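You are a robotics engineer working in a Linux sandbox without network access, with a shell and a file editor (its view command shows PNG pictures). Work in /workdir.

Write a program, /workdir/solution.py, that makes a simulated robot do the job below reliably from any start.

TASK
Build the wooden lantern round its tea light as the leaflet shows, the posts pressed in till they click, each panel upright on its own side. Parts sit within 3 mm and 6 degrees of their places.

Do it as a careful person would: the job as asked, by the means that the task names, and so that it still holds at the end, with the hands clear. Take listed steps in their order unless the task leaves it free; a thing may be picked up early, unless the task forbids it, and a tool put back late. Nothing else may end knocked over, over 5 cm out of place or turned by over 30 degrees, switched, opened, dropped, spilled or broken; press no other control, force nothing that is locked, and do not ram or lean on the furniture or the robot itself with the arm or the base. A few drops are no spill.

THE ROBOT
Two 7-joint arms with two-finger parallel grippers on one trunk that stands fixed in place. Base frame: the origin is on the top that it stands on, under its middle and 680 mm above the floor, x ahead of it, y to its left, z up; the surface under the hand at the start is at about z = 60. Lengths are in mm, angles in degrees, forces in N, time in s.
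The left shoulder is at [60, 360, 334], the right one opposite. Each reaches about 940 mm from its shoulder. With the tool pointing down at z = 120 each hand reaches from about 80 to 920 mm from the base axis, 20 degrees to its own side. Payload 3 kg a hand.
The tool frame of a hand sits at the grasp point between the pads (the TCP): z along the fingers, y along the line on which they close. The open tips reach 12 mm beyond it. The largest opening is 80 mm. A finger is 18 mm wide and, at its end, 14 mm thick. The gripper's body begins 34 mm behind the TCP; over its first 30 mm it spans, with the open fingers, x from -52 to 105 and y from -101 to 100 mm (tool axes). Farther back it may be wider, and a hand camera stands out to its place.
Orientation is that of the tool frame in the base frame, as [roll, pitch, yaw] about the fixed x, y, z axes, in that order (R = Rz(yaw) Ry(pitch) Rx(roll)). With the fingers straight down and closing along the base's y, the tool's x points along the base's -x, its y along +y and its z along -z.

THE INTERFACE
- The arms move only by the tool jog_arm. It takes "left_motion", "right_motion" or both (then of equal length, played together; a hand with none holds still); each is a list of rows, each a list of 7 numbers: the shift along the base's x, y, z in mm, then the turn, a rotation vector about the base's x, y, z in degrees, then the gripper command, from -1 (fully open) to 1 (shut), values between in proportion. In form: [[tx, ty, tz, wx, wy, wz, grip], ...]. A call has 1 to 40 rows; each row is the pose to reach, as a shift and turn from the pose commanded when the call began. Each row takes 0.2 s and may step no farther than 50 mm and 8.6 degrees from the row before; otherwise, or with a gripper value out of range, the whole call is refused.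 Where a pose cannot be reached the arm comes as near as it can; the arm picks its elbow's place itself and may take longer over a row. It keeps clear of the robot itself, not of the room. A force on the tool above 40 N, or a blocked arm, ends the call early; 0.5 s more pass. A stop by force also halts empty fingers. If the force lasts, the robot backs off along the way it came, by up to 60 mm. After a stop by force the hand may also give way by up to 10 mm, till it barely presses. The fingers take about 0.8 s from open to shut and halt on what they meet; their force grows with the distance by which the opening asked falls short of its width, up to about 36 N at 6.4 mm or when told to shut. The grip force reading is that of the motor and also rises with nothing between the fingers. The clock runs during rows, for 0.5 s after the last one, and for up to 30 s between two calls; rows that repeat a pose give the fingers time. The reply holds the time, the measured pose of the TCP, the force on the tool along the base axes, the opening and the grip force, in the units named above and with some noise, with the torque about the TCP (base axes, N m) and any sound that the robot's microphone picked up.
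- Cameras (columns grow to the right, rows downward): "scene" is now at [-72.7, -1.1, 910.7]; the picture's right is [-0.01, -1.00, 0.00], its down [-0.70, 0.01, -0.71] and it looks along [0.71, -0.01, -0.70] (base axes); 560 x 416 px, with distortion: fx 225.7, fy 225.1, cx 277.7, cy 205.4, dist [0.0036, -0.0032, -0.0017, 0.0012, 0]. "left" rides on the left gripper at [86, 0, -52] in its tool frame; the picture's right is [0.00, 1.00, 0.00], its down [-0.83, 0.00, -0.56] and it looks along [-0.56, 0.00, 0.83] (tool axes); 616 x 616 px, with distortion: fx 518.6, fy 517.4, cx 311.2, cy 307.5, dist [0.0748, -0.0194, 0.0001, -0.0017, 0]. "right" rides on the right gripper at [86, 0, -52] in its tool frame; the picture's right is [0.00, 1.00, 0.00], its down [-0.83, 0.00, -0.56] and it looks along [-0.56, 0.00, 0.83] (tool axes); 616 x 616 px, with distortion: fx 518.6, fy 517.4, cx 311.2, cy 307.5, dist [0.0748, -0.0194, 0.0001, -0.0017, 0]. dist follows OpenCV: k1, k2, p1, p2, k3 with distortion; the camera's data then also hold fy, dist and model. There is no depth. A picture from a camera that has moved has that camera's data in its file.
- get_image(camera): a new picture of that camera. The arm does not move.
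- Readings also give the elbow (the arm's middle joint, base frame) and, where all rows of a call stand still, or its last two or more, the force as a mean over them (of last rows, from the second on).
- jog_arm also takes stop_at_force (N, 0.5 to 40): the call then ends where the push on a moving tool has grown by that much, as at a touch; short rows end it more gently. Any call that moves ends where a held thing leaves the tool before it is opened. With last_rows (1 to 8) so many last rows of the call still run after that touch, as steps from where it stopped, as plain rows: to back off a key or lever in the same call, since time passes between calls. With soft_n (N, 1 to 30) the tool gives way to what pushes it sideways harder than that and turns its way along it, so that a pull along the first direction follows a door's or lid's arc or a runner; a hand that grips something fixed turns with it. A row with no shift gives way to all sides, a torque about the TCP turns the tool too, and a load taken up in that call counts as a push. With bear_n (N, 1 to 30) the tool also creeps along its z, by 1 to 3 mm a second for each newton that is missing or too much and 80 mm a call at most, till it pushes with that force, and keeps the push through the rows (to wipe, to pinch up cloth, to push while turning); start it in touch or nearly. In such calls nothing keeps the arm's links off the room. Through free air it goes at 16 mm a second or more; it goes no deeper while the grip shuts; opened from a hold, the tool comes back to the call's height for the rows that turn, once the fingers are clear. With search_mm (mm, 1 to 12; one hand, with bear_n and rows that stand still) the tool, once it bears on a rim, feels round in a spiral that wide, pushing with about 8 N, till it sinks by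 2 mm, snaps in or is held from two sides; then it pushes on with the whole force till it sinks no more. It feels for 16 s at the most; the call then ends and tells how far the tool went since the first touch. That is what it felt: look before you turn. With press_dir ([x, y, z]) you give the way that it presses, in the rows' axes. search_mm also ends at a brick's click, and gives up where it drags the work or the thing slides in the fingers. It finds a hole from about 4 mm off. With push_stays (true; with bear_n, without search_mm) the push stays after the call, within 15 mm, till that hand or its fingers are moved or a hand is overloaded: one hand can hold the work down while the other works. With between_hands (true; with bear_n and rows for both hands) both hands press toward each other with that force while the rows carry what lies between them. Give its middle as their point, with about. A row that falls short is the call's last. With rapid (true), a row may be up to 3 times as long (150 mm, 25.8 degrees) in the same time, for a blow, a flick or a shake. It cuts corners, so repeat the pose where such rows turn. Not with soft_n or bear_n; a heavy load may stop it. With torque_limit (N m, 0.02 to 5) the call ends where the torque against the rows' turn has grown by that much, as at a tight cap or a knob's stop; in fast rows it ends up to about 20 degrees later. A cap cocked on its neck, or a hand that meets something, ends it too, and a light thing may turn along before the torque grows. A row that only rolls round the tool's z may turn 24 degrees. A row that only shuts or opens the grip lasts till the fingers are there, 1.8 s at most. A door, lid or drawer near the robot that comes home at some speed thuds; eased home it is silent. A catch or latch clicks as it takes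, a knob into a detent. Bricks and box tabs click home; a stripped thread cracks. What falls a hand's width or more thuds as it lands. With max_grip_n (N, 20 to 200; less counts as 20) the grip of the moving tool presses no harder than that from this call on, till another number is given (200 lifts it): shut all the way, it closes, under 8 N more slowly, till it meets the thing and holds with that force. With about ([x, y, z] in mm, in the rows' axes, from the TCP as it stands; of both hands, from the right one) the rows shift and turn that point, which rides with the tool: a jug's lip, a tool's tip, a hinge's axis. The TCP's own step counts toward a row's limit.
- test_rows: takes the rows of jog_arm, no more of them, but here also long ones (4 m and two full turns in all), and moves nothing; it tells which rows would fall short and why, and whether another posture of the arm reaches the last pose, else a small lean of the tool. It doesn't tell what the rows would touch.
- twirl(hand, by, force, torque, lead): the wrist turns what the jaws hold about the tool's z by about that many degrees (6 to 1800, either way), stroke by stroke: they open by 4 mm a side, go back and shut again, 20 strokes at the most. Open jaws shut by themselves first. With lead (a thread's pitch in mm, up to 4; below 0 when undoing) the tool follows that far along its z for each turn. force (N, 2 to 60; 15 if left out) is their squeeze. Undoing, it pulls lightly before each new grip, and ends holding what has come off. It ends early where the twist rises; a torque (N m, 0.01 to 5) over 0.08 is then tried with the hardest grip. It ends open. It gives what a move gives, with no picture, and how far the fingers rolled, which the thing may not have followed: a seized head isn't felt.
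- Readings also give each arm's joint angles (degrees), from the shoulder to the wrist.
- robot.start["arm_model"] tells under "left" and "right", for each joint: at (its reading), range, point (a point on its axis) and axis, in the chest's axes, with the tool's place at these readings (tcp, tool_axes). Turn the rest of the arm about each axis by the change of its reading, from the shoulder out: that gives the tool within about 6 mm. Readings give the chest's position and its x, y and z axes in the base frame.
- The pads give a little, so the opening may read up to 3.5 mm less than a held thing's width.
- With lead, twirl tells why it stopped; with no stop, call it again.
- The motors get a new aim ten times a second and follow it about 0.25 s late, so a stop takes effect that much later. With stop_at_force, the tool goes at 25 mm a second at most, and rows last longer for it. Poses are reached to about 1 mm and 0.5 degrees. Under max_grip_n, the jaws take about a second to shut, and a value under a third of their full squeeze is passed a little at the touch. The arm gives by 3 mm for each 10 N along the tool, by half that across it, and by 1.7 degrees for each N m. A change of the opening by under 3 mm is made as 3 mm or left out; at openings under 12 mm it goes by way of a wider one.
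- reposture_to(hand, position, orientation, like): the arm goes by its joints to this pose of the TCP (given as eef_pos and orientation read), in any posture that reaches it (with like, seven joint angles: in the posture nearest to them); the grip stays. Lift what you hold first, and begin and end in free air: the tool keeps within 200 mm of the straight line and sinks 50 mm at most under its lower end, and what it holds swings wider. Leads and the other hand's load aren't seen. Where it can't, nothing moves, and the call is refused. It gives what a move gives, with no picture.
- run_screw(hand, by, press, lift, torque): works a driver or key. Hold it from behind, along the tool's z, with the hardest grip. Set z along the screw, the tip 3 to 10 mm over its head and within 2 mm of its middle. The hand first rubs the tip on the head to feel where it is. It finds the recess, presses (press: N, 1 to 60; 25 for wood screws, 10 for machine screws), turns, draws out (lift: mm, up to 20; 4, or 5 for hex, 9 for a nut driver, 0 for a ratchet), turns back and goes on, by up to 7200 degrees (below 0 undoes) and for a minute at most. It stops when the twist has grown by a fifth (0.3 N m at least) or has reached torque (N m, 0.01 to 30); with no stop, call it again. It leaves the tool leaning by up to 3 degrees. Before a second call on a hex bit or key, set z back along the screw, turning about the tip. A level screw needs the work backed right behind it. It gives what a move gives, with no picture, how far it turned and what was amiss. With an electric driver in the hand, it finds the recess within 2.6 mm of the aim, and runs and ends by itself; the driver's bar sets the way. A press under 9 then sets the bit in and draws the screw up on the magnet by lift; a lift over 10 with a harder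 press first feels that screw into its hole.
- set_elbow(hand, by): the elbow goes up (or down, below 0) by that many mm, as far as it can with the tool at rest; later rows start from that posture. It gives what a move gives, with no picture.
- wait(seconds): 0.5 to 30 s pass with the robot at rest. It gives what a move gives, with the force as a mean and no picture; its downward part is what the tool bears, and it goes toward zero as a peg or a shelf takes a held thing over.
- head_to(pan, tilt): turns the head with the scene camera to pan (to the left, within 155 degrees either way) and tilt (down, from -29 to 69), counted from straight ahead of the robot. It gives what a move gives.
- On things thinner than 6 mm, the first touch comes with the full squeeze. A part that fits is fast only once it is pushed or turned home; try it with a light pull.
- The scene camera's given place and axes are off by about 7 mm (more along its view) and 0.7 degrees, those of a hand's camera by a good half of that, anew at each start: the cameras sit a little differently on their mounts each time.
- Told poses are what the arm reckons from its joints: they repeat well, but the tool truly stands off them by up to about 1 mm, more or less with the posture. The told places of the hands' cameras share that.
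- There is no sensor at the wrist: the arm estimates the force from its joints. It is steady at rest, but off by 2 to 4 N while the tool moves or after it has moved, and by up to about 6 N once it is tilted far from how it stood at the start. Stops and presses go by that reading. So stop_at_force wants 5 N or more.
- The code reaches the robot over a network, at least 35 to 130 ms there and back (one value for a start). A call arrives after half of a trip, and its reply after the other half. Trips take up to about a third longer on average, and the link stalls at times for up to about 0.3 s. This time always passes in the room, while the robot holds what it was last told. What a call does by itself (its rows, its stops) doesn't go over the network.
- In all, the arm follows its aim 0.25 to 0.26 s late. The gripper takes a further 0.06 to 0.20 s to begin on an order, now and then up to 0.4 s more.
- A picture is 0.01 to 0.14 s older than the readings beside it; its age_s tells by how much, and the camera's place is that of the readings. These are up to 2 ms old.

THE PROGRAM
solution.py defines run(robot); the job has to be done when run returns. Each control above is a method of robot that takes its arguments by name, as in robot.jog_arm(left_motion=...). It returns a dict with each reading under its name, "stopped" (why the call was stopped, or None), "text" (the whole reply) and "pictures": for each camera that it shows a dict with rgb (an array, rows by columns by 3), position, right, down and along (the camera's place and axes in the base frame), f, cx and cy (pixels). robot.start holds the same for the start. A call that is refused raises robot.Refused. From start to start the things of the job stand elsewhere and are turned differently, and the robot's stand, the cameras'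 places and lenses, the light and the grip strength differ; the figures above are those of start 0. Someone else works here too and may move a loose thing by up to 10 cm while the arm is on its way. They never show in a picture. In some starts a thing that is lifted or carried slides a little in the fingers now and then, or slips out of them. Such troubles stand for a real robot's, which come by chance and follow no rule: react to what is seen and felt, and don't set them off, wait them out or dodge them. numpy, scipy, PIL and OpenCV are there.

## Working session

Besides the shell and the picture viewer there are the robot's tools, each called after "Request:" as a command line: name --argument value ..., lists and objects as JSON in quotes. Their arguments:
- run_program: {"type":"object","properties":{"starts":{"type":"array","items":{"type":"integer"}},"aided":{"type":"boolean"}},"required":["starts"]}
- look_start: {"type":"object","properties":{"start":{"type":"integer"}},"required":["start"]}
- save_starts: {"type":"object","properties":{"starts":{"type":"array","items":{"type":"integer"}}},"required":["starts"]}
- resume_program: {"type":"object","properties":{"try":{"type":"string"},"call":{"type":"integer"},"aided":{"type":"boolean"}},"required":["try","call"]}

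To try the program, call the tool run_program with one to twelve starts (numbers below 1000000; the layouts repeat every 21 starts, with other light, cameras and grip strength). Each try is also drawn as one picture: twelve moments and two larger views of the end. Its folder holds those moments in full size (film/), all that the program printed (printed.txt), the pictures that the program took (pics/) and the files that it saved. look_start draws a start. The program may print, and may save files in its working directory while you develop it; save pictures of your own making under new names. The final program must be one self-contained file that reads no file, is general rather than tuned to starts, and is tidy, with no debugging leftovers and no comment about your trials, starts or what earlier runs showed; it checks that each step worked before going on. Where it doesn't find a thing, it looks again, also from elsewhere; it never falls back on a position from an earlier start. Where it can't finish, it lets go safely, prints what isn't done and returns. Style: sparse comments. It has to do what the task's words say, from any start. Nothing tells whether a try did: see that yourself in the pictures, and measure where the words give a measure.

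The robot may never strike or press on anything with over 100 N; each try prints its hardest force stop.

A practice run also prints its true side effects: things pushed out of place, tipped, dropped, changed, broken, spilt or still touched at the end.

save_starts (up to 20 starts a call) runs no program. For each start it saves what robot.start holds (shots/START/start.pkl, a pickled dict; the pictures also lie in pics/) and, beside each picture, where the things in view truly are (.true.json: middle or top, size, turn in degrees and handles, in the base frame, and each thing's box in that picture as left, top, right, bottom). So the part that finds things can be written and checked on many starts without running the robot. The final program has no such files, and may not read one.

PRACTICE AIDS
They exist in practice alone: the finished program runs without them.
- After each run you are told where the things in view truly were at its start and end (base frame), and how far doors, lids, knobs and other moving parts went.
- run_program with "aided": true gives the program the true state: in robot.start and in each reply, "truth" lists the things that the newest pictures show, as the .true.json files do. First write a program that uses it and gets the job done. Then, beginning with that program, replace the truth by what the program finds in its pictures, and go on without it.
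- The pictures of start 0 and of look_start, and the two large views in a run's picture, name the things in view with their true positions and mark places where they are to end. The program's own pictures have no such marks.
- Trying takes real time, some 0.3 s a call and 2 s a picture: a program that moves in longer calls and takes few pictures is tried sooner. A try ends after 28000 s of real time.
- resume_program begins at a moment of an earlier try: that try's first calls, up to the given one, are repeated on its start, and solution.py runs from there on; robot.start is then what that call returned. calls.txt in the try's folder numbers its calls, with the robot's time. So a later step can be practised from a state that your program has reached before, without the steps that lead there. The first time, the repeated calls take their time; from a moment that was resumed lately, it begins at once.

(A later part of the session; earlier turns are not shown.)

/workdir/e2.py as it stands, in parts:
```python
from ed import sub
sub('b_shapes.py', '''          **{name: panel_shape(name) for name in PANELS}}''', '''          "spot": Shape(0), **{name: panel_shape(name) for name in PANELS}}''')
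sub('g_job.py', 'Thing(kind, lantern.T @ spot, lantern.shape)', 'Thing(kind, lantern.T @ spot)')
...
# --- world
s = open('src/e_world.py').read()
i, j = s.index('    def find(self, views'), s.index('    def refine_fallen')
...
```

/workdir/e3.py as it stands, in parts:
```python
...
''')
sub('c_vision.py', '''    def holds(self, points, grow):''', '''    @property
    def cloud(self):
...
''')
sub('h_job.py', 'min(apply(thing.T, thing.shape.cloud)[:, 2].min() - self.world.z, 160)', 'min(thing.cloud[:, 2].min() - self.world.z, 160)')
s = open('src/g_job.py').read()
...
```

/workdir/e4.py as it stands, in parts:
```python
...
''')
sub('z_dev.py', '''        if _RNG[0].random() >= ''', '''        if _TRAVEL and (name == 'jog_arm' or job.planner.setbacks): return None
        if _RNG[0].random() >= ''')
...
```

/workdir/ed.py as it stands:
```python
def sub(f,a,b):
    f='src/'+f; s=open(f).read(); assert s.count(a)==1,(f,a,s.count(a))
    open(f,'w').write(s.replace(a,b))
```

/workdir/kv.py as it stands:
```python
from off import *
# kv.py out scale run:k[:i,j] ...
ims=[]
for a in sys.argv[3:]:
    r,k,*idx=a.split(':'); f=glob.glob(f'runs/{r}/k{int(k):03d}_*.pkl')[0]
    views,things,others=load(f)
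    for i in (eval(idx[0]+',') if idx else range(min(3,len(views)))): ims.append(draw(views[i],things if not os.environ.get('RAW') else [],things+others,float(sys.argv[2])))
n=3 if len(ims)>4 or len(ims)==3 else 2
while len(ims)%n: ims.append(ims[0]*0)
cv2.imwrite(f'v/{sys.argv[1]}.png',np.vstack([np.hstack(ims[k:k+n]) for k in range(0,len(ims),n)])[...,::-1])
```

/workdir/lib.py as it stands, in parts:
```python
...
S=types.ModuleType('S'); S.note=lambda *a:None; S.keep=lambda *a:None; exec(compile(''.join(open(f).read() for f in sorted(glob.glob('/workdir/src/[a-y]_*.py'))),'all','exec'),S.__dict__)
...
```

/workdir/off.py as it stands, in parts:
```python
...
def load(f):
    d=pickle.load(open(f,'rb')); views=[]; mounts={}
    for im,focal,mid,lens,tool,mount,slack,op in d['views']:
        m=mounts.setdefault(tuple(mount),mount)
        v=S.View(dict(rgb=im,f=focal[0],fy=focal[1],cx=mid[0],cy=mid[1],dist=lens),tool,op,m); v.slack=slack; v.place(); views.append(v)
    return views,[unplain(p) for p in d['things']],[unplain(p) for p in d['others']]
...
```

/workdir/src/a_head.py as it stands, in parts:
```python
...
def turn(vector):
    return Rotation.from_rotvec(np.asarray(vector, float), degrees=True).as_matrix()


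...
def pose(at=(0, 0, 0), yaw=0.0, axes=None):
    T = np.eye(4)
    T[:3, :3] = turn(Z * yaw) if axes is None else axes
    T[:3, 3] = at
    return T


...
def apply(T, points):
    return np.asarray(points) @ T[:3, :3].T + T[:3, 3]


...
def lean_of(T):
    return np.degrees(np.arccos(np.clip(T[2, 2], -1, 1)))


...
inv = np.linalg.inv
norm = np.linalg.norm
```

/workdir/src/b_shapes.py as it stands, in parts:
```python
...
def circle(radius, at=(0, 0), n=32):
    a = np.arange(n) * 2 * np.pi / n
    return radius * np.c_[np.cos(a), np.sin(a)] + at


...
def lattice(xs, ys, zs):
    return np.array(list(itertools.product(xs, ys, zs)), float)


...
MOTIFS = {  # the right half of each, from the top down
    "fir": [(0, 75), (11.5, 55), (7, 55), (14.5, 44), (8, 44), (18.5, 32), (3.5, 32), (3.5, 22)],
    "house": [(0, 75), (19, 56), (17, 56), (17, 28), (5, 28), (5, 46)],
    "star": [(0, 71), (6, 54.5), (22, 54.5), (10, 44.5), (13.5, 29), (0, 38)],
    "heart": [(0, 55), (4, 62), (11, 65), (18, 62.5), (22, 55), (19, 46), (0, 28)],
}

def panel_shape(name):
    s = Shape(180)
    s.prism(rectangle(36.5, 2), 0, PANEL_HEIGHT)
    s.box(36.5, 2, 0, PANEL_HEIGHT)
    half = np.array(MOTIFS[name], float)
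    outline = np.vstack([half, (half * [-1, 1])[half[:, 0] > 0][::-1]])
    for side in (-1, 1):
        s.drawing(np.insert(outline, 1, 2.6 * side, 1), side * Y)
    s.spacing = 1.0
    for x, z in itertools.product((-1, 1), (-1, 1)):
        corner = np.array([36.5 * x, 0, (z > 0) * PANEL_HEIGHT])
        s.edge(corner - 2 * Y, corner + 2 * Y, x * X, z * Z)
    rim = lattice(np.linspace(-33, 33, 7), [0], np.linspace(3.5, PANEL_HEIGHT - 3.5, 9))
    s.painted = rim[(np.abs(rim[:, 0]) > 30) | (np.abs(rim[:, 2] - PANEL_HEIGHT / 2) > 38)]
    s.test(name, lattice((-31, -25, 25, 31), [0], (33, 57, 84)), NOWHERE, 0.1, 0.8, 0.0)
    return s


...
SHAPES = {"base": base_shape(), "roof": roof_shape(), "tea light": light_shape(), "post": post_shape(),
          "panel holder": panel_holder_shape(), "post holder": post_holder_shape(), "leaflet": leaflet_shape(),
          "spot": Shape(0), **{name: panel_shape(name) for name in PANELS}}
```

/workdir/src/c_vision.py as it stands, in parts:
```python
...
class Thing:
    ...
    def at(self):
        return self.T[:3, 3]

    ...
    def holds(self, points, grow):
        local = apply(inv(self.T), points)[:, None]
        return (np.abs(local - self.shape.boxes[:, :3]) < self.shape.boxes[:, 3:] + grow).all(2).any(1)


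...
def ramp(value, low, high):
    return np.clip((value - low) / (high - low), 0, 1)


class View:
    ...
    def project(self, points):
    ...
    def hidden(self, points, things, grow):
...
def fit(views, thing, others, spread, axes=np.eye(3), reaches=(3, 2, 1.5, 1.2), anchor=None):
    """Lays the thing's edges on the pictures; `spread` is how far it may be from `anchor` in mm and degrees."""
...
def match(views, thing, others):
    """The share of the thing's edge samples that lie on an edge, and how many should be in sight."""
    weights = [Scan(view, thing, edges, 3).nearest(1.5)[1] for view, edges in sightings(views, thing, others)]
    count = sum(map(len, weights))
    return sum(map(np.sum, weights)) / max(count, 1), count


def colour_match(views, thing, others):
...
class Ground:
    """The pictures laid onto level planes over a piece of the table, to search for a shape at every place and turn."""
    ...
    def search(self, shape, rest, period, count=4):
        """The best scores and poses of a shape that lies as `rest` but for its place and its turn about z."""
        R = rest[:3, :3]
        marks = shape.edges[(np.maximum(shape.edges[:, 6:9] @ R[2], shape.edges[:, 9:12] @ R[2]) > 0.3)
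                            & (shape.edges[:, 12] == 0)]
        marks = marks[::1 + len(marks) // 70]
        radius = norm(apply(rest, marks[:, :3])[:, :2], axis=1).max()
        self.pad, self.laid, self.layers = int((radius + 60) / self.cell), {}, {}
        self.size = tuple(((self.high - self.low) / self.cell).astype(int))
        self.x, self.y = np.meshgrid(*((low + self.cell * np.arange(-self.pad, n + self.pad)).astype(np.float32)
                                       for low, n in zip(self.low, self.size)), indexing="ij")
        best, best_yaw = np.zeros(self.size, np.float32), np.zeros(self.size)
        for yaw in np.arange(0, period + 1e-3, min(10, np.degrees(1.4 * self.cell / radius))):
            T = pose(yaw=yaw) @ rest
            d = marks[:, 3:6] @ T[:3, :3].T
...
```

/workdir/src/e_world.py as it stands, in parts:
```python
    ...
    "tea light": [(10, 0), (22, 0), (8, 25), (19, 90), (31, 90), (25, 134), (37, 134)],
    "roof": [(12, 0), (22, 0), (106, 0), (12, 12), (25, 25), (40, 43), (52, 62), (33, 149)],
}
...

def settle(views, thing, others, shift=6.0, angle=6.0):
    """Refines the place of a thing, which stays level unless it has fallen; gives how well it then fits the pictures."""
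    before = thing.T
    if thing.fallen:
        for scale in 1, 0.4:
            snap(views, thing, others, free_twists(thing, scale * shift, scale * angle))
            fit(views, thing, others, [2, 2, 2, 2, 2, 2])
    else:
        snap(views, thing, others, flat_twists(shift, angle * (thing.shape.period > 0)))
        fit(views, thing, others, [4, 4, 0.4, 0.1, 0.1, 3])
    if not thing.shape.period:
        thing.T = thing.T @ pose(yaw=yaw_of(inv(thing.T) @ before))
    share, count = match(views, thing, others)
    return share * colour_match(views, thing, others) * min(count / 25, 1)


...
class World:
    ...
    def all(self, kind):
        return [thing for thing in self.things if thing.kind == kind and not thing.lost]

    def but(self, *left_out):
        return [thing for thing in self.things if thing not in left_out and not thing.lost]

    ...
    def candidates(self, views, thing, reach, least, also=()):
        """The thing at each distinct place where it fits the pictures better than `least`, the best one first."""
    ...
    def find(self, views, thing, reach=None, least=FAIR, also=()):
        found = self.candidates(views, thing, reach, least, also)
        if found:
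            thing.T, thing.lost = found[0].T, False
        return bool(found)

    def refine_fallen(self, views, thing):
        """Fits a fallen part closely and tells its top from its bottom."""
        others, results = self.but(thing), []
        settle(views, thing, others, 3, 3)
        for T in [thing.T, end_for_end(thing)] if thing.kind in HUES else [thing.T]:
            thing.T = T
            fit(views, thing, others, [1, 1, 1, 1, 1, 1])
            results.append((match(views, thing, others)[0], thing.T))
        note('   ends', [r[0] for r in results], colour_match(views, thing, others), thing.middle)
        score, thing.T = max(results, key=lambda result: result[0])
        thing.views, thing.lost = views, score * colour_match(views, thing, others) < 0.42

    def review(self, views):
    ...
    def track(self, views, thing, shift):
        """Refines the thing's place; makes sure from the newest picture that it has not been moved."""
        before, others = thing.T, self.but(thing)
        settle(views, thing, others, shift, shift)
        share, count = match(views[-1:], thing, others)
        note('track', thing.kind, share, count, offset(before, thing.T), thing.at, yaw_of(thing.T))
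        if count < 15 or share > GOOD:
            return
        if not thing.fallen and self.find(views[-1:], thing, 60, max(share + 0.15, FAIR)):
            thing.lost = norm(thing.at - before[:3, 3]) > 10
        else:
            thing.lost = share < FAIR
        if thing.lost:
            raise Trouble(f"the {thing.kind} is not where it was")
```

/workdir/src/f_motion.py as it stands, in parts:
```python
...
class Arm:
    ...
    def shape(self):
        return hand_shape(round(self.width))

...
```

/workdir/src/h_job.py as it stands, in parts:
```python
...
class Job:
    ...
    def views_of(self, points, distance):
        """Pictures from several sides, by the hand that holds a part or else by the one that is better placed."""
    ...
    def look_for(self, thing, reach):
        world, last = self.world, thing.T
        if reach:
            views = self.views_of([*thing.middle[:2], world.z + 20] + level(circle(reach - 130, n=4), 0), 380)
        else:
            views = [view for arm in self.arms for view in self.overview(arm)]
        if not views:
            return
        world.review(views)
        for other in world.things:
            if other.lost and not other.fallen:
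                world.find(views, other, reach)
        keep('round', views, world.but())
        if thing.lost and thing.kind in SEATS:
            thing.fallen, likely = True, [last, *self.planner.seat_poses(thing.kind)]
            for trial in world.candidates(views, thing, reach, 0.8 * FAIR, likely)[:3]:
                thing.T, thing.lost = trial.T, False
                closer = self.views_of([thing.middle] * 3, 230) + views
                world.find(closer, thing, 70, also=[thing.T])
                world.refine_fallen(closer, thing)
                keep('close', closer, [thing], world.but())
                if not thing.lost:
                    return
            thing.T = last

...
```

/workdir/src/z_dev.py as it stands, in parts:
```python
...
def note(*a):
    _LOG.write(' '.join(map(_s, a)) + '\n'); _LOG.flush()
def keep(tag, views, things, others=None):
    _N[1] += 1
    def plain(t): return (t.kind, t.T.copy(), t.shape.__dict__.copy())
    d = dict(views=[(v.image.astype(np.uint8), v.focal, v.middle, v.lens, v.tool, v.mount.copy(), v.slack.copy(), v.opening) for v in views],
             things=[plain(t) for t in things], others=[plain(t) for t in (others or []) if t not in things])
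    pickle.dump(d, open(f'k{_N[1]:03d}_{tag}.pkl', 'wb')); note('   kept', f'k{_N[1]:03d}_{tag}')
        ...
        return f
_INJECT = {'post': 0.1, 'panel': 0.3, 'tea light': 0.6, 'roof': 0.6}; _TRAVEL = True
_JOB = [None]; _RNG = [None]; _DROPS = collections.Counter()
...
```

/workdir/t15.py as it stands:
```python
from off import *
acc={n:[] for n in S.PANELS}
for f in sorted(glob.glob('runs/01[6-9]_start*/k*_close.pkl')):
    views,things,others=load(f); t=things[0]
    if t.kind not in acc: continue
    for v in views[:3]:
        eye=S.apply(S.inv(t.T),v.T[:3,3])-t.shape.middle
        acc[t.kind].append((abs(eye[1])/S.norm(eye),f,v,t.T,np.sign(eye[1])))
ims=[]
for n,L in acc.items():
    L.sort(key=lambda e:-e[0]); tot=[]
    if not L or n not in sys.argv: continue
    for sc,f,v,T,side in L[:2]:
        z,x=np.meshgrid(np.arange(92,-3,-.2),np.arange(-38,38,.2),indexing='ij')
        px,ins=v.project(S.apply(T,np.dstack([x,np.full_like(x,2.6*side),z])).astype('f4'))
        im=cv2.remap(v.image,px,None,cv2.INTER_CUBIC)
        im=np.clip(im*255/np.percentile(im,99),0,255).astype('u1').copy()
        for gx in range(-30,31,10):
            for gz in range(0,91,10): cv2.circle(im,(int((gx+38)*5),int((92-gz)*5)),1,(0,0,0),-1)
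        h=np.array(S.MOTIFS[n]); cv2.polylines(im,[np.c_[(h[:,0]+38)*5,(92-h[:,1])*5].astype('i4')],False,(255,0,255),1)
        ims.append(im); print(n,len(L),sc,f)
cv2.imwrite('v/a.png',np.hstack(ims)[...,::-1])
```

View /workdir/v/a.png

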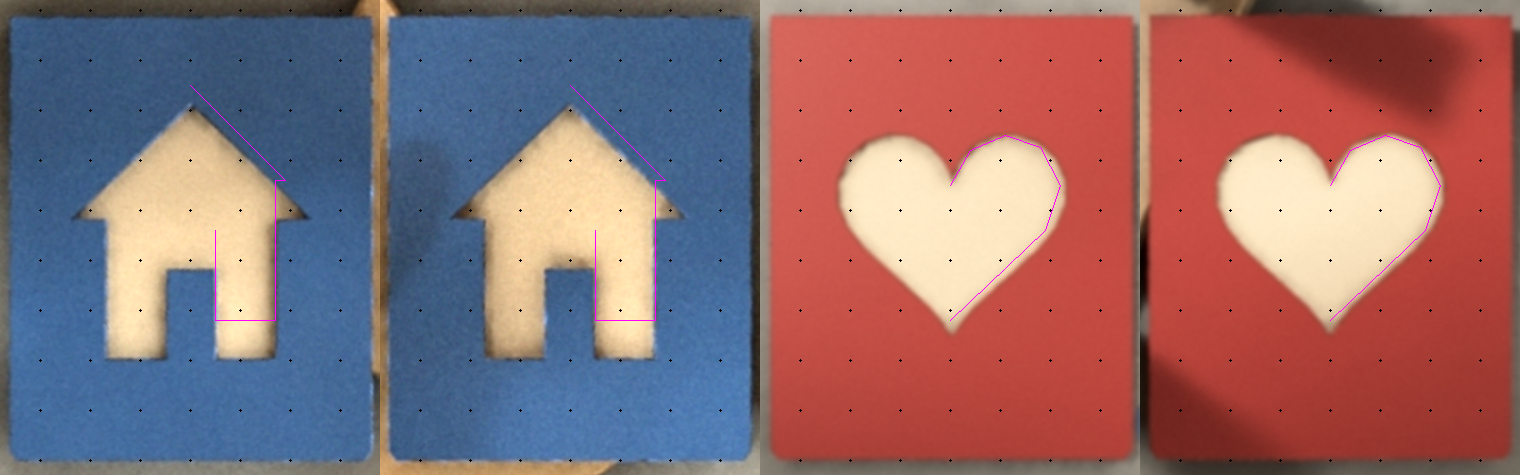

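```bash
cd /workdir && cat > e6.py <<'EOF'
from ed import sub
sub('b_shapes.py', '''    "house": [(0, 75), (19, 56), (17, 56), (17, 28), (5, 28), (5, 46)],
    "star": [(0, 71), (6, 54.5), (22, 54.5), (10, 44.5), (13.5, 29), (0, 38)],
    "heart": [(0, 55), (4, 62), (11, 65), (18, 62.5), (22, 55), (19, 46), (0, 28)],
''', '''    "house": [(0, 71.5), (23.5, 48.3), (17.2, 48.3), (17.2, 20.2), (5, 20.2), (5, 38.4)],
    "star": [(0, 70), (6.1, 53.4), (23.5, 52.6), (9.9, 41.8), (14.5, 25), (0, 34.6)],
    "heart": [(0, 55.7), (4, 62.5), (11, 65.4), (18, 63.3), (22.8, 55.5), (21.5, 48), (16, 41.5), (5, 31.3), (0, 25)],
''')
sub('b_shapes.py', '1, 2.6 * side, 1)', '1, 2 * side, 1)')
sub('e_world.py', '''        share, count = match(views[-1:], thing, others)
        note('track\'''', '''        if thing.fallen:
            fit(views[-1:], thing, others, [0.3] * 6, reaches=(5, 3, 2, 1.5))
        share, count = match(views[-1:], thing, others)
        note('track\'''')
sub('e_world.py', 'others) < 0.42', 'others) < 0.5')
sub('e_world.py', '(52, 62), (33, 149)]', '(52, 62), (58, 78), (60, 102), (55, 120), (33, 149), (34, 180)]')
EOF
python e6.py; RAW=1 python kv.py a 0.6 017_start5:84:0,1,2 017_start5:85:0,1,2; cat > t16.py <<'EOF'
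from off import *
S.note=print
for k in sys.argv[3:]:
    views,things,_=load(glob.glob(f'runs/{sys.argv[1]}/k{int(k):03d}_*.pkl')[0]); w=S.World(); w.things=things+_; w.z=[t for t in w.things if t.kind in('lantern','base')][0].at[2]
    kind,c,reach=eval(sys.argv[2]); w.things=[t for t in w.things if t.kind!=kind]
    t=S.Thing(kind,S.pose(c)); t.fallen=t.lost=True; t0=time.time(); w.candidates(views,t,reach,0.26); print(k,time.time()-t0)
EOF
python t16.py 017_start5 '"roof",(270,-127,0),130' 84 87 85
```

```text
Traceback (most recent call last):
  File "/workdir/t16.py", line 6, in <module>
    t=S.Thing(kind,S.pose(c)); t.fallen=t.lost=True; t0=time.time(); w.candidates(views,t,reach,0.26); print(k,time.time()-t0)
                                                                     ~~~~~~~~~~~~^^^^^^^^^^^^^^^^^^^^
  File "all", line 940, in candidates
  File "all", line 930, in guesses
  File "all", line 710, in search
  File "all", line 685, in mean
ValueError: operands could not be broadcast together with shapes (86,86) (84,86) (86,86) 
```

View /workdir/v/a.png

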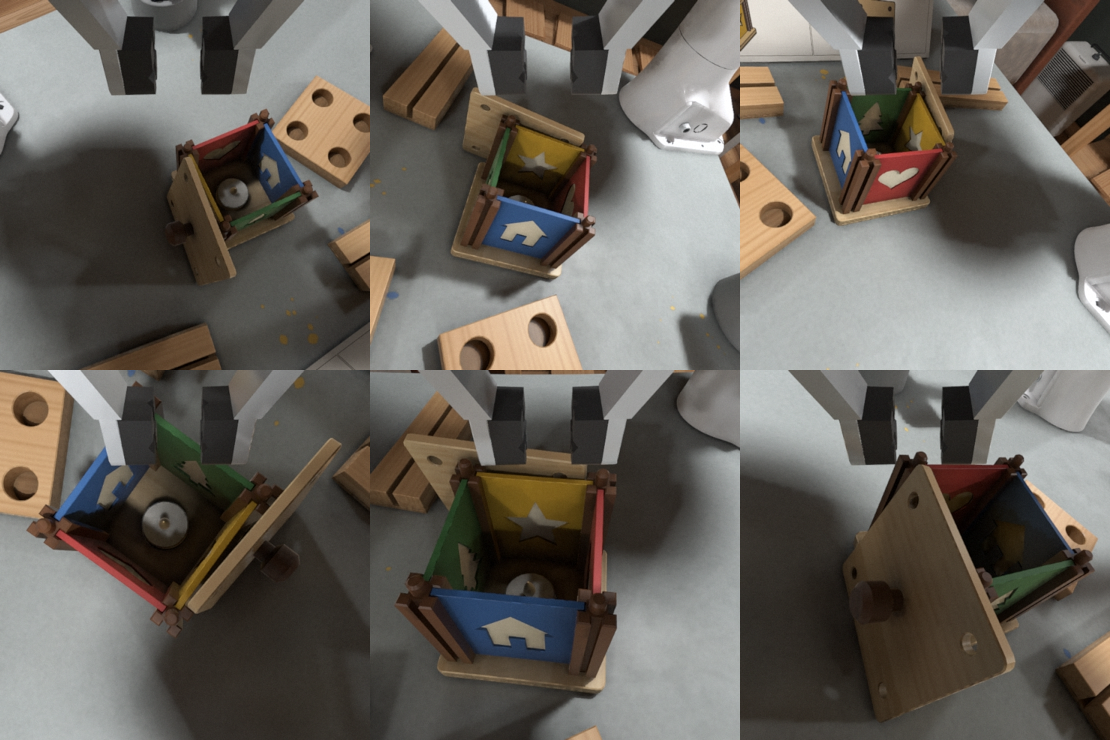

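```bash
cd /workdir && cat > e7.py <<'EOF'
from ed import sub
sub('c_vision.py', 'radius = norm(apply(rest, marks[:, :3])[:, :2], axis=1).max()', 'radius = norm(apply(rest, shape.cloud)[:, :2], axis=1).max()')
EOF
python e7.py; python t16.py 017_start5 '"roof",(270,-127,0),130' 84 87 85; cat > t17.py <<'EOF'
from off import *
for k in (84,85,87):
  views,things,_=load(glob.glob(f'runs/017_start5/k{k:03d}_*.pkl')[0]); others=[t for t in things+_ if t.kind!='roof']
  g=S.Ground(views,(200,-300),(450,0),3.0,others)
  for z,tilt in ((52,62),(58,78)):
    for sc,T in g.search(S.SHAPES['roof'],S.pose(S.Z*z,axes=S.turn(S.X*tilt)),360,3):
        t=S.Thing('roof',T); t.fallen=True; m=t.middle; s=S.settle(views,t,others); s=S.settle(views,t,others); print(k,tilt,round(sc,3),m,T[:3,2],'->',round(s,2),t.middle,t.T[:3,2],S.match(views,t,others))
EOF
python t17.py
```

```text
   find roof 0.5468083512812918 [ 309.93 -102.16   46.32] [-0.16 -0.83 -0.53] -9.241555605437176
   find roof 0.4563818427226912 [311.74 -61.67  46.63] [0.04 0.56 0.83] 173.9167452500809
84 15.61530065536499
   find roof 0.6139750178638121 [ 325.36 -159.65   60.3 ] [-0.18 -0.96  0.21] -10.792670095716263
   find roof 0.46091380671199067 [ 307.88 -100.33   18.99] [-0.07 -0.12  0.99] -8.025867228006927
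   find roof 0.3739073712394547 [ 331.01 -130.61   50.72] [ 0.26  0.94 -0.2 ] 164.84350978166032
   find roof 0.29797550147990215 [294.74 -50.9   22.79] [ 0.09  0.01 -1.  ] 38.221014524430394
87 11.462557554244995
   find roof 0.331702375406711 [ 306.22 -100.36   21.97] [-0.09 -0.14  0.99] 79.64948098608487
   find roof 0.3028991365326205 [ 324.96 -158.82   60.4 ] [-0.18 -0.96  0.21] -10.857973948173107
85 22.008673191070557
84 62 0.276 [ 424.64 -261.31   59.98] [ 0.86 -0.19  0.47] -> 0.03 [ 422.52 -253.76   69.08] [ 0.91 -0.2   0.37] (np.float64(0.37167801661487904), 214)
84 62 0.255 [ 441.32 -255.92   59.98] [ 0.78 -0.41  0.47] -> 0.02 [ 441.71 -252.45   64.31] [ 0.81 -0.37  0.45] (np.float64(0.3403451900549403), 146)
84 62 0.24 [ 327.24 -146.91   59.98] [-0.1  -0.88  0.47] -> 0.27 [ 324.94 -156.99   60.93] [-0.18 -0.94  0.29] (np.float64(0.5696442226499885), 423)
84 78 0.466 [ 328.18 -151.18   61.53] [-0.22 -0.95  0.21] -> 0.27 [ 324.65 -158.32   60.06] [-0.18 -0.96  0.21] (np.float64(0.7880773358929102), 421)
84 78 0.429 [ 308.32 -151.41   61.53] [-0.16 -0.97  0.21] -> 0.12 [ 310.53 -150.4    55.55] [-0.29 -0.92  0.27] (np.float64(0.43086384992797766), 363)
84 78 0.269 [351.37 -27.03  61.53] [-0.98 -0.    0.21] -> 0.03 [348.66 -37.76  63.36] [-0.99  0.15  0.03] (np.float64(0.28301265324811953), 233)
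85 62 0.255 [ 424.64 -261.31   59.98] [ 0.86 -0.19  0.47] -> 0.03 [ 423.12 -253.56   65.15] [ 0.9  -0.22  0.37] (np.float64(0.30697801593150753), 268)
85 62 0.213 [ 327.24 -146.91   59.98] [-0.1  -0.88  0.47] -> 0.34 [ 323.47 -155.38   60.78] [-0.19 -0.95  0.26] (np.float64(0.4614162068995973), 761)
85 62 0.211 [271.99 -68.64  59.98] [-0.88  0.02  0.47] -> 0.02 [266.93 -65.61  58.76] [-0.94  0.18  0.29] (np.float64(0.25515154927498795), 456)
85 78 0.461 [ 326.32 -148.41   61.53] [-0.16 -0.97  0.21] -> 0.33 [ 324.98 -158.79   60.36] [-0.18 -0.96  0.21] (np.float64(0.6926695420686363), 798)
85 78 0.271 [351.37 -27.03  61.53] [-0.98 -0.    0.21] -> 0.05 [348.35 -32.91  58.03] [-0.99  0.16  0.05] (np.float64(0.20269495999473156), 337)
85 78 0.251 [306.81 -30.    61.53] [-0.42  0.88  0.21] -> 0.03 [310.06 -44.3   60.36] [-0.32  0.94  0.13] (np.float64(0.29829444547403716), 401)
87 62 0.281 [349.82 -77.36  59.98] [ 0.87 -0.14  0.47] -> 0.01 [352.08 -79.23  50.7 ] [ 0.9  -0.05  0.43] (np.float64(0.42352008322953383), 327)
87 62 0.233 [313.79 -36.25  59.98] [0.16 0.87 0.47] -> 0.03 [312.95 -39.86  49.87] [0.14 0.9  0.41] (np.float64(0.4144063238261845), 246)
87 62 0.229 [269.16 -78.72  59.98] [-0.87  0.13  0.47] -> 0.03 [273.62 -75.33  65.22] [-0.96  0.25  0.13] (np.float64(0.38450145307487704), 274)
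87 78 0.583 [ 334.18 -151.18   61.53] [-0.22 -0.95  0.21] -> 0.53 [ 325.48 -157.04   58.33] [-0.18 -0.95  0.26] (np.float64(0.5303370766896499), 399)
87 78 0.354 [ 412.02 -280.41   61.53] [-0.94  0.27  0.21] -> 0.03 [ 415.35 -293.05   66.28] [-0.96  0.27  0.03] (np.float64(0.3218603079797549), 193)
87 78 0.343 [354.41 -79.86  61.53] [-0.98  0.07  0.21] -> 0.02 [352.42 -83.76  66.25] [-0.99 -0.13  0.11] (np.float64(0.3786254107310138), 158)
```

```bash
cd /workdir && cat > e8.py <<'EOF'
from ed import sub
sub('e_world.py', '''    share, count = match(views, thing, others)
    return share * colour_match(views, thing, others) * min(count / 25, 1)
''', '''    return merit(views, thing, others)
''')
sub('e_world.py', '''def settle(views,''', '''def merit(views, thing, others):
    """How well a thing fits the pictures; the colour tests may mislead for one that leans."""
    share, count = match(views, thing, others)
    colour = max(colour_match(views, thing, others), ramp(share, 0.55, 0.72) * (lean_of(thing.T) > 30))
    overlap = sum(thing.holds(other.cloud, -1.5).sum() for other in others if thing.fallen and norm(other.at - thing.at) < 220)
    return share * colour * min(count / 25, 1) * ramp(overlap, 30, 12)


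def settle(views,''')
sub('e_world.py', '''        score, thing.T = max(results, key=lambda result: result[0])
        thing.views, thing.lost = views, score * colour_match(views, thing, others) < 0.5
''', '''        thing.T = max(results, key=lambda result: result[0])[1]
        thing.views, thing.lost = views, merit(views, thing, others) < 0.5
''')
EOF
python e8.py; python t16.py 017_start5 '"roof",(270,-127,0),130' 84 87 85; cat > t18.py <<'EOF'
from off import *
for f in sorted(glob.glob('runs/01[6-9]_start*/k*_close.pkl')):
    views,things,others=load(f); t=things[0]; t.shape=S.SHAPES[t.kind]; t.fallen=True; others=[o for o in others if not np.allclose(o.T,t.T)]
    w=S.World(); w.things=others+[t]; out=[]; S.note=lambda *a: out.append(a); w.refine_fallen(views,t)
    print(f[5:21],t.kind[:5],np.round(out[0][1],2),round(out[0][2],2),round(S.merit(views,t,others),2),sum(t.holds(o.cloud,-1.5).sum() for o in others),int(S.lean_of(t.T)),flush=True)
EOF
python t18.py | paste - -
```

```text
   find roof 0.7686293551328371 [ 324.65 -158.32   60.06] [-0.18 -0.96  0.21] -10.89095799513513
84 14.808089256286621
   find roof 0.6139750178638121 [ 325.36 -159.65   60.3 ] [-0.18 -0.96  0.21] -10.792670095716263
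   find roof 0.3739073712394547 [ 331.01 -130.61   50.72] [ 0.26  0.94 -0.2 ] 164.84350978166032
87 10.620372295379639
   find roof 0.5718709769932441 [ 324.96 -158.82   60.4 ] [-0.18 -0.96  0.21] -10.857973948173107
85 20.90977430343628
016_start15/k006 tea l [0.77] 1.0 0.77 0 0	016_start15/k012 tea l [0.13] 0.61 0.08 0 127
016_start15/k014 tea l [0.28] 0.87 0.25 0 95	016_start15/k017 tea l [0.23] 0.74 0.17 0 87
016_start15/k019 tea l [0.27] 0.34 0.09 0 134	016_start15/k022 tea l [0.29] 0.3 0.09 0 136
016_start15/k029 tea l [0.54] 0.67 0.36 0 129	016_start15/k032 tea l [0.35] 0.44 0.15 0 26
016_start15/k035 tea l [0.44] 0.91 0.4 0 134	016_start15/k039 tea l [0.58] 1.0 0.58 0 22
016_start15/k041 tea l [0.68] 0.8 0.54 0 23	016_start15/k045 tea l [0.23] 0.33 0.08 0 3
016_start23/k017 post [0.75 0.74] 1.0 0.75 2 0	016_start4/k017_ post [0.82 0.74] 1.0 0.82 0 93
016_start4/k022_ post [0.85 0.76] 1.0 0.85 0 90	016_start4/k044_ post [0.77 0.76] 1.0 0.77 2 41
016_start4/k066_ fir [0.73 0.71] 1.0 0.73 0 0	016_start4/k074_ house [0.91 0.69] 1.0 0.5 20 0
016_start4/k089_ heart [0.82 0.65] 1.0 0.45 20 0	016_start7/k017_ post [0.78 0.77] 1.0 0.78 1 0
016_start7/k026_ post [0.67 0.67] 1.0 0.67 0 0	017_start2/k017_ post [0.77 0.75] 1.0 0.77 0 0
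017_start2/k078_ roof [0.8] 1.0 0.8 0 0	017_start3/k006_ tea l [0.84] 0.8 0.67 6 0
017_start3/k046_ house [0.69 0.51] 1.0 0.69 0 93	017_start3/k051_ house [0.7  0.52] 1.0 0.7 0 92
017_start3/k073_ heart [0.77 0.6 ] 1.0 0.77 0 86	017_start3/k078_ heart [0.8  0.64] 1.0 0.8 0 90
017_start3/k093_ roof [0.75] 1.0 0.75 0 0	017_start5/k006_ tea l [0.71] 1.0 0.71 0 0
017_start5/k067_ heart [0.82 0.65] 1.0 0.82 0 77	017_start5/k085_ roof [0.35] 1.0 0.0 50 38
017_start5/k086_ roof [0.36] 1.0 0.0 41 5	017_start5/k088_ roof [0.43] 0.71 0.0 68 11
017_start5/k089_ roof [0.25] 0.39 0.1 0 62	017_start5/k090_ roof [0.26] 0.87 0.23 12 5
017_start5/k092_ roof [0.34] 0.12 0.04 0 5	017_start5/k093_ roof [0.42] 1.0 0.0 63 25
017_start5/k100_ roof [0.84] 1.0 0.84 0 0	017_start8/k037_ post [0.79 0.72] 1.0 0.79 0 100
017_start8/k041_ post [0.85 0.78] 1.0 0.85 0 101	017_start8/k060_ house [0.75 0.61] 1.0 0.75 0 73
017_start8/k089_ roof [0.83] 1.0 0.83 0 0	
```

```bash
cd /workdir && sed -i 's/ramp(overlap, 30, 12)/ramp(overlap, 40, 24)/' src/e_world.py && python kv.py b 0.6 016_start15:39:0,1 016_start15:41:0,1 016_start4:66:0,1 && python t15.py fir
```

```text
fir 3 0.4624463810934057 runs/016_start4/k066_close.pkl
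fir 3 0.43670692024650626 runs/016_start4/k066_close.pkl
```

View /workdir/v/b.png

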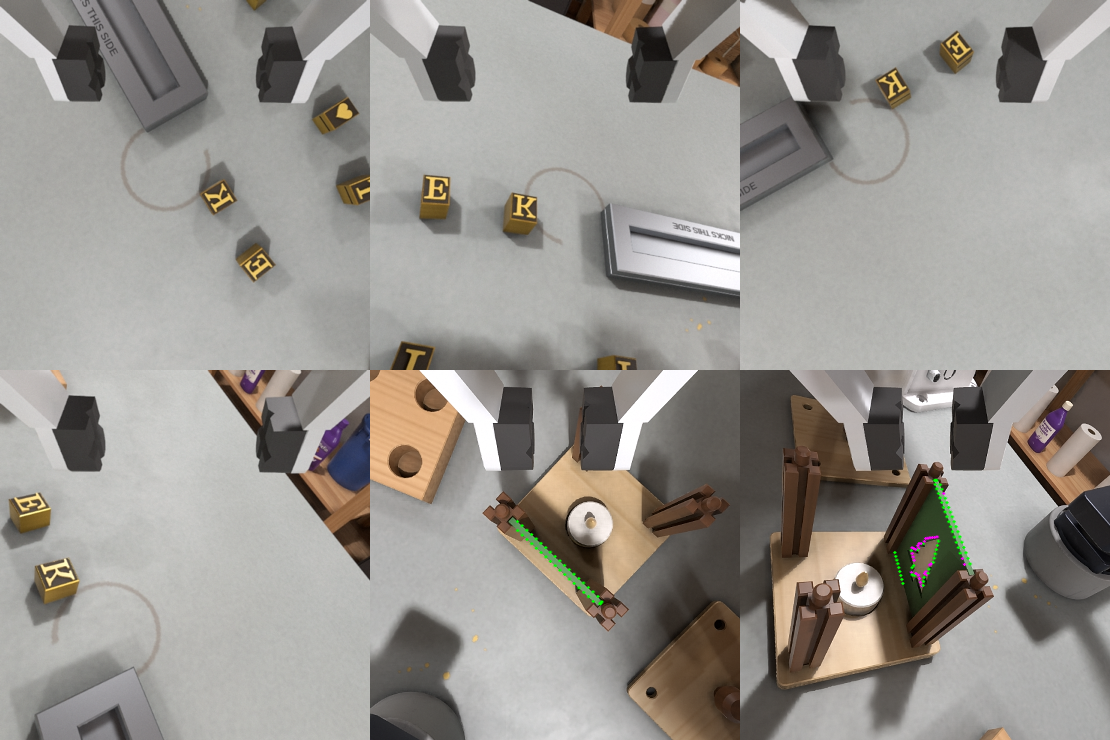

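```bash
cd /workdir && cat > t19.py <<'EOF'
from off import *
acc={'fir':[],'star':[]}
for f in sorted(glob.glob('runs/01[67]_start*/k*_close.pkl')+glob.glob('runs/01[67]_start*/k*_round.pkl')+glob.glob('runs/017_start*/k*_after.pkl')):
    views,things,others=load(f); L=[t for t in things+others if t.kind=='lantern']
    if not L: continue
    L=L[0]; P=[b for b in L.shape.boxes if abs(b[5]-44.5)<.1 and max(b[3:5])>36]
    for n,b in zip(S.PANELS,P):
        if n not in acc: continue
        T=L.T@S.pose([b[0],b[1],12],0 if b[3]>30 else 90)
        for v in views:
            eye=S.apply(S.inv(T),v.T[:3,3])-[0,0,45]; pts=S.apply(T,S.lattice((-20,0,20),[3*np.sign(eye[1])],(20,45,72)))
            if v.project(pts)[1].all() and not v.hidden(pts,[L,v.fingers]+[t for t in things+others if t is not L],-.5).any(): acc[n].append((abs(eye[1])/S.norm(eye)**2,f,v,T,np.sign(eye[1])))
ims=[]
for n,L in acc.items():
    L.sort(key=lambda e:-e[0])
    for sc,f,v,T,side in L[:2]:
        z,x=np.meshgrid(np.arange(92,-3,-.2),np.arange(-38,38,.2),indexing='ij')
        px,ins=v.project(S.apply(T,np.dstack([x,np.full_like(x,2*side),z])).astype('f4'))
        im=cv2.remap(v.image,px,None,cv2.INTER_CUBIC)
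        im=np.clip(im*255/np.percentile(im,90),0,255).astype('u1').copy()
        for gx in range(-30,31,10):
            for gz in range(0,91,10): cv2.circle(im,(int((gx+38)*5),int((92-gz)*5)),1,(0,0,0),-1)
        h=np.array(S.MOTIFS[n]); cv2.polylines(im,[np.c_[(h[:,0]+38)*5,(92-h[:,1])*5].astype('i4')],False,(255,0,255),1)
        ims.append(im); print(n,len(L),sc,f)
cv2.imwrite('v/a.png',np.hstack(ims)[...,::-1])
EOF
python t19.py
```

```text
fir 59 0.003205056472387182 runs/017_start2/k066_after.pkl
fir 59 0.002971605447939495 runs/017_start3/k073_close.pkl
star 53 0.003342594720970665 runs/017_start3/k088_after.pkl
star 53 0.0032659009569963216 runs/017_start5/k088_close.pkl
```

View /workdir/v/a.png

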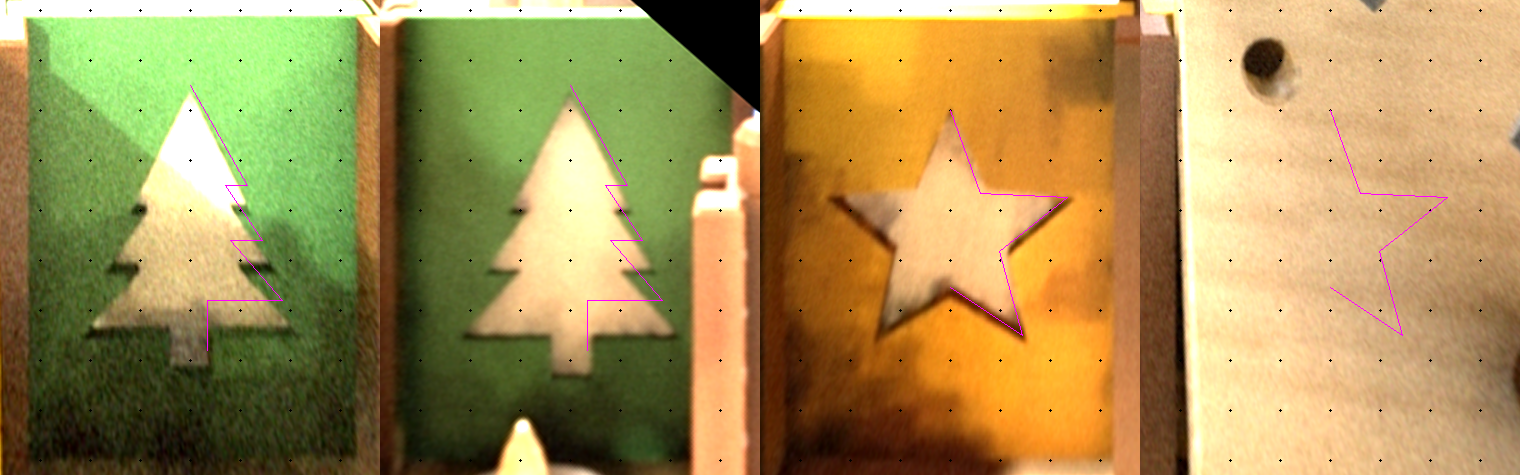

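```bash
cd /workdir && cat > e9.py <<'EOF'
from ed import sub
sub('b_shapes.py', '[(0, 75), (11.5, 55), (7, 55), (14.5, 44), (8, 44), (18.5, 32), (3.5, 32), (3.5, 22)]', '[(0, 73.5), (12.3, 49.7), (8.3, 49.7), (16.5, 37.7), (10, 37.7), (21, 24.8), (4, 24.8), (4, 17)]')
sub('b_shapes.py', '[(0, 70), (6.1, 53.4), (23.5, 52.6), (9.9, 41.8), (14.5, 25), (0, 34.6)]', '[(0, 70.5), (6.8, 54.3), (24.4, 52.6), (11.1, 41.3), (15, 24), (0, 33.2)]')
sub('e_world.py', '''    def refine_fallen(self, views, thing):
        """Fits a fallen part closely and tells its top from its bottom."""
        others, results = self.but(thing), []
''', '''    def refine_fallen(self, thing, close, far):
        """Fits a fallen part closely, tells its top from its bottom, and drops it if the close views don't show it."""
        others, views, results = self.but(thing), close + far, []
        self.find(views, thing, 70, also=[thing.T])
''')
sub('e_world.py', 'views, merit(views, thing, others) < 0.5', 'views, merit(close, thing, others) < 0.5')
sub('e_world.py', "colour_match(views, thing, others), thing.middle)", "colour_match(views, thing, others), merit(close, thing, others), thing.middle)")
sub('h_job.py', '''                closer = self.views_of([thing.middle] * 3, 230) + views
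                world.find(closer, thing, 70, also=[thing.T])
                world.refine_fallen(closer, thing)
                keep('close', closer, [thing], world.but())
''', '''                world.refine_fallen(thing, self.views_of([thing.middle] * 3, 230), views)
                keep('close', thing.views, [thing], world.but())
''')
sub('z_dev.py', '''_INJECT = {'post': 0.1, 'panel': 0.3, 'tea light': 0.6, 'roof': 0.6}''', '''_INJECT = {'post': 0.2, 'panel': 0.3, 'tea light': 0.7, 'roof': 0.5}''')
EOF
python e9.py; ./build.sh; ./lg.sh 017_start3 313 395 140 'review\|TRUE [^h]\|jog . .* -1\.\| rep \|track\|load' | head -40
```

```text
2167 solution.py
      TRUE house panel 218 -290 9 -69 94
!!! TROUBLE the house slipped out of the fingers
  #314 t483.8 jog l [0.   0.   0.   0.   0.   0.   0.62] -> [ 347.  -282.9  229.7] F [ 0.1 -0.6 -0.3] w 15.10 0.10  
   find house 0.56 [ 218.31 -290.59    7.01] [-0.93 -0.35 -0.04] -69.07
   find house 0.56 [ 218.07 -289.77    7.23] [-0.94 -0.35 -0.06] -69.38
   ends (0.56, 0.55) 1.00 [ 218.08 -289.77    7.3 ]
=== slide house left 0.91 [ 56.2  -37.17   0.     0.     0.     0.  ] [ 0.  0. -1.] [ 245.   -254.     15.16]
  #341 t545.3 jog l [0. 0. 0. 0. 0. 0. 1.] -> [ 284.8 -302.3  134.5] F [-2.7 -0.5  0.3] w 0.00 32.10  
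  #348 t556.6 jog l [  0.03   0.11 -31.54   0.1    0.    -0.32   1.  ] -> [ 244.7 -253.7   59.7] F [0.  1.8 1.5] w 0.00 31.40  
  #351 t559.8 jog l [  0.    -0.41 -24.11   0.22  -0.07   0.17   1.  ] -> [ 245.2 -254.4   36.3] F [0.4 0.6 0.7] w 0.00 31.30  
  #352 t561.0 jog l [-0.39  0.21 -4.41  0.22 -0.07  0.17  1.  ] -> [ 244.1 -254.1   31.4] F [-1.1  0.1  1.3] w 0.00 31.90  
  #353 t561.8 jog l [ 0.71 -0.09  0.49 -0.33  0.08 -0.33  1.  ] -> [ 245.7 -254.1   32.5] F [-1.2 -0.7  0.7] w 0.00 31.40  
  #356 t565.2 jog l [-0. -0. -7.  0.  0.  0.  1.] -> [ 244.3 -254.3   24.6] F [-0.7  0.4  1.4] w 0.00 31.50  
      TRUE house panel 218 -290 9 -70 91
  #357 t568.6 jog l [ 56.2  -37.17   0.     0.     0.     0.     1.  ] -> [ 301.3 -291.    16.8] F [ 0.  -0.6  1.5] w 0.00 31.50  
      TRUE house panel 253 -306 19 -77 67
      TRUE house panel 250 -305 8 -78 93
  #359 t572.2 jog l [  0.     0.   122.69   0.     0.     0.     1.  ] -> [ 300.2 -291.2  150. ] F [-0.2 -0.1  1.8] w 0.00 31.90  
  #360 t573.4 jog l [0.   0.   0.   0.   0.   0.   0.05] -> [ 300.6 -291.6  150.1] F [-0.5 -0.6  1.4] w 38.10 0.10  
   find house 0.62 [ 249.82 -305.69    7.5 ] [-0.98 -0.21 -0.04] 102.24
   find house 0.58 [ 249.78 -304.84    6.61] [-0.98 -0.2  -0.05] 102.03
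   ends (0.58, 0.56) 1.00 [ 249.79 -304.84    6.66]
=== plan house 21.47 left None [ 41.86  53.37  35.63  77.26 -18.71  64.98 -90.9 ] [-0.   -9.66 11.41] [0.   0.97 0.26] 73 RESCUE
```

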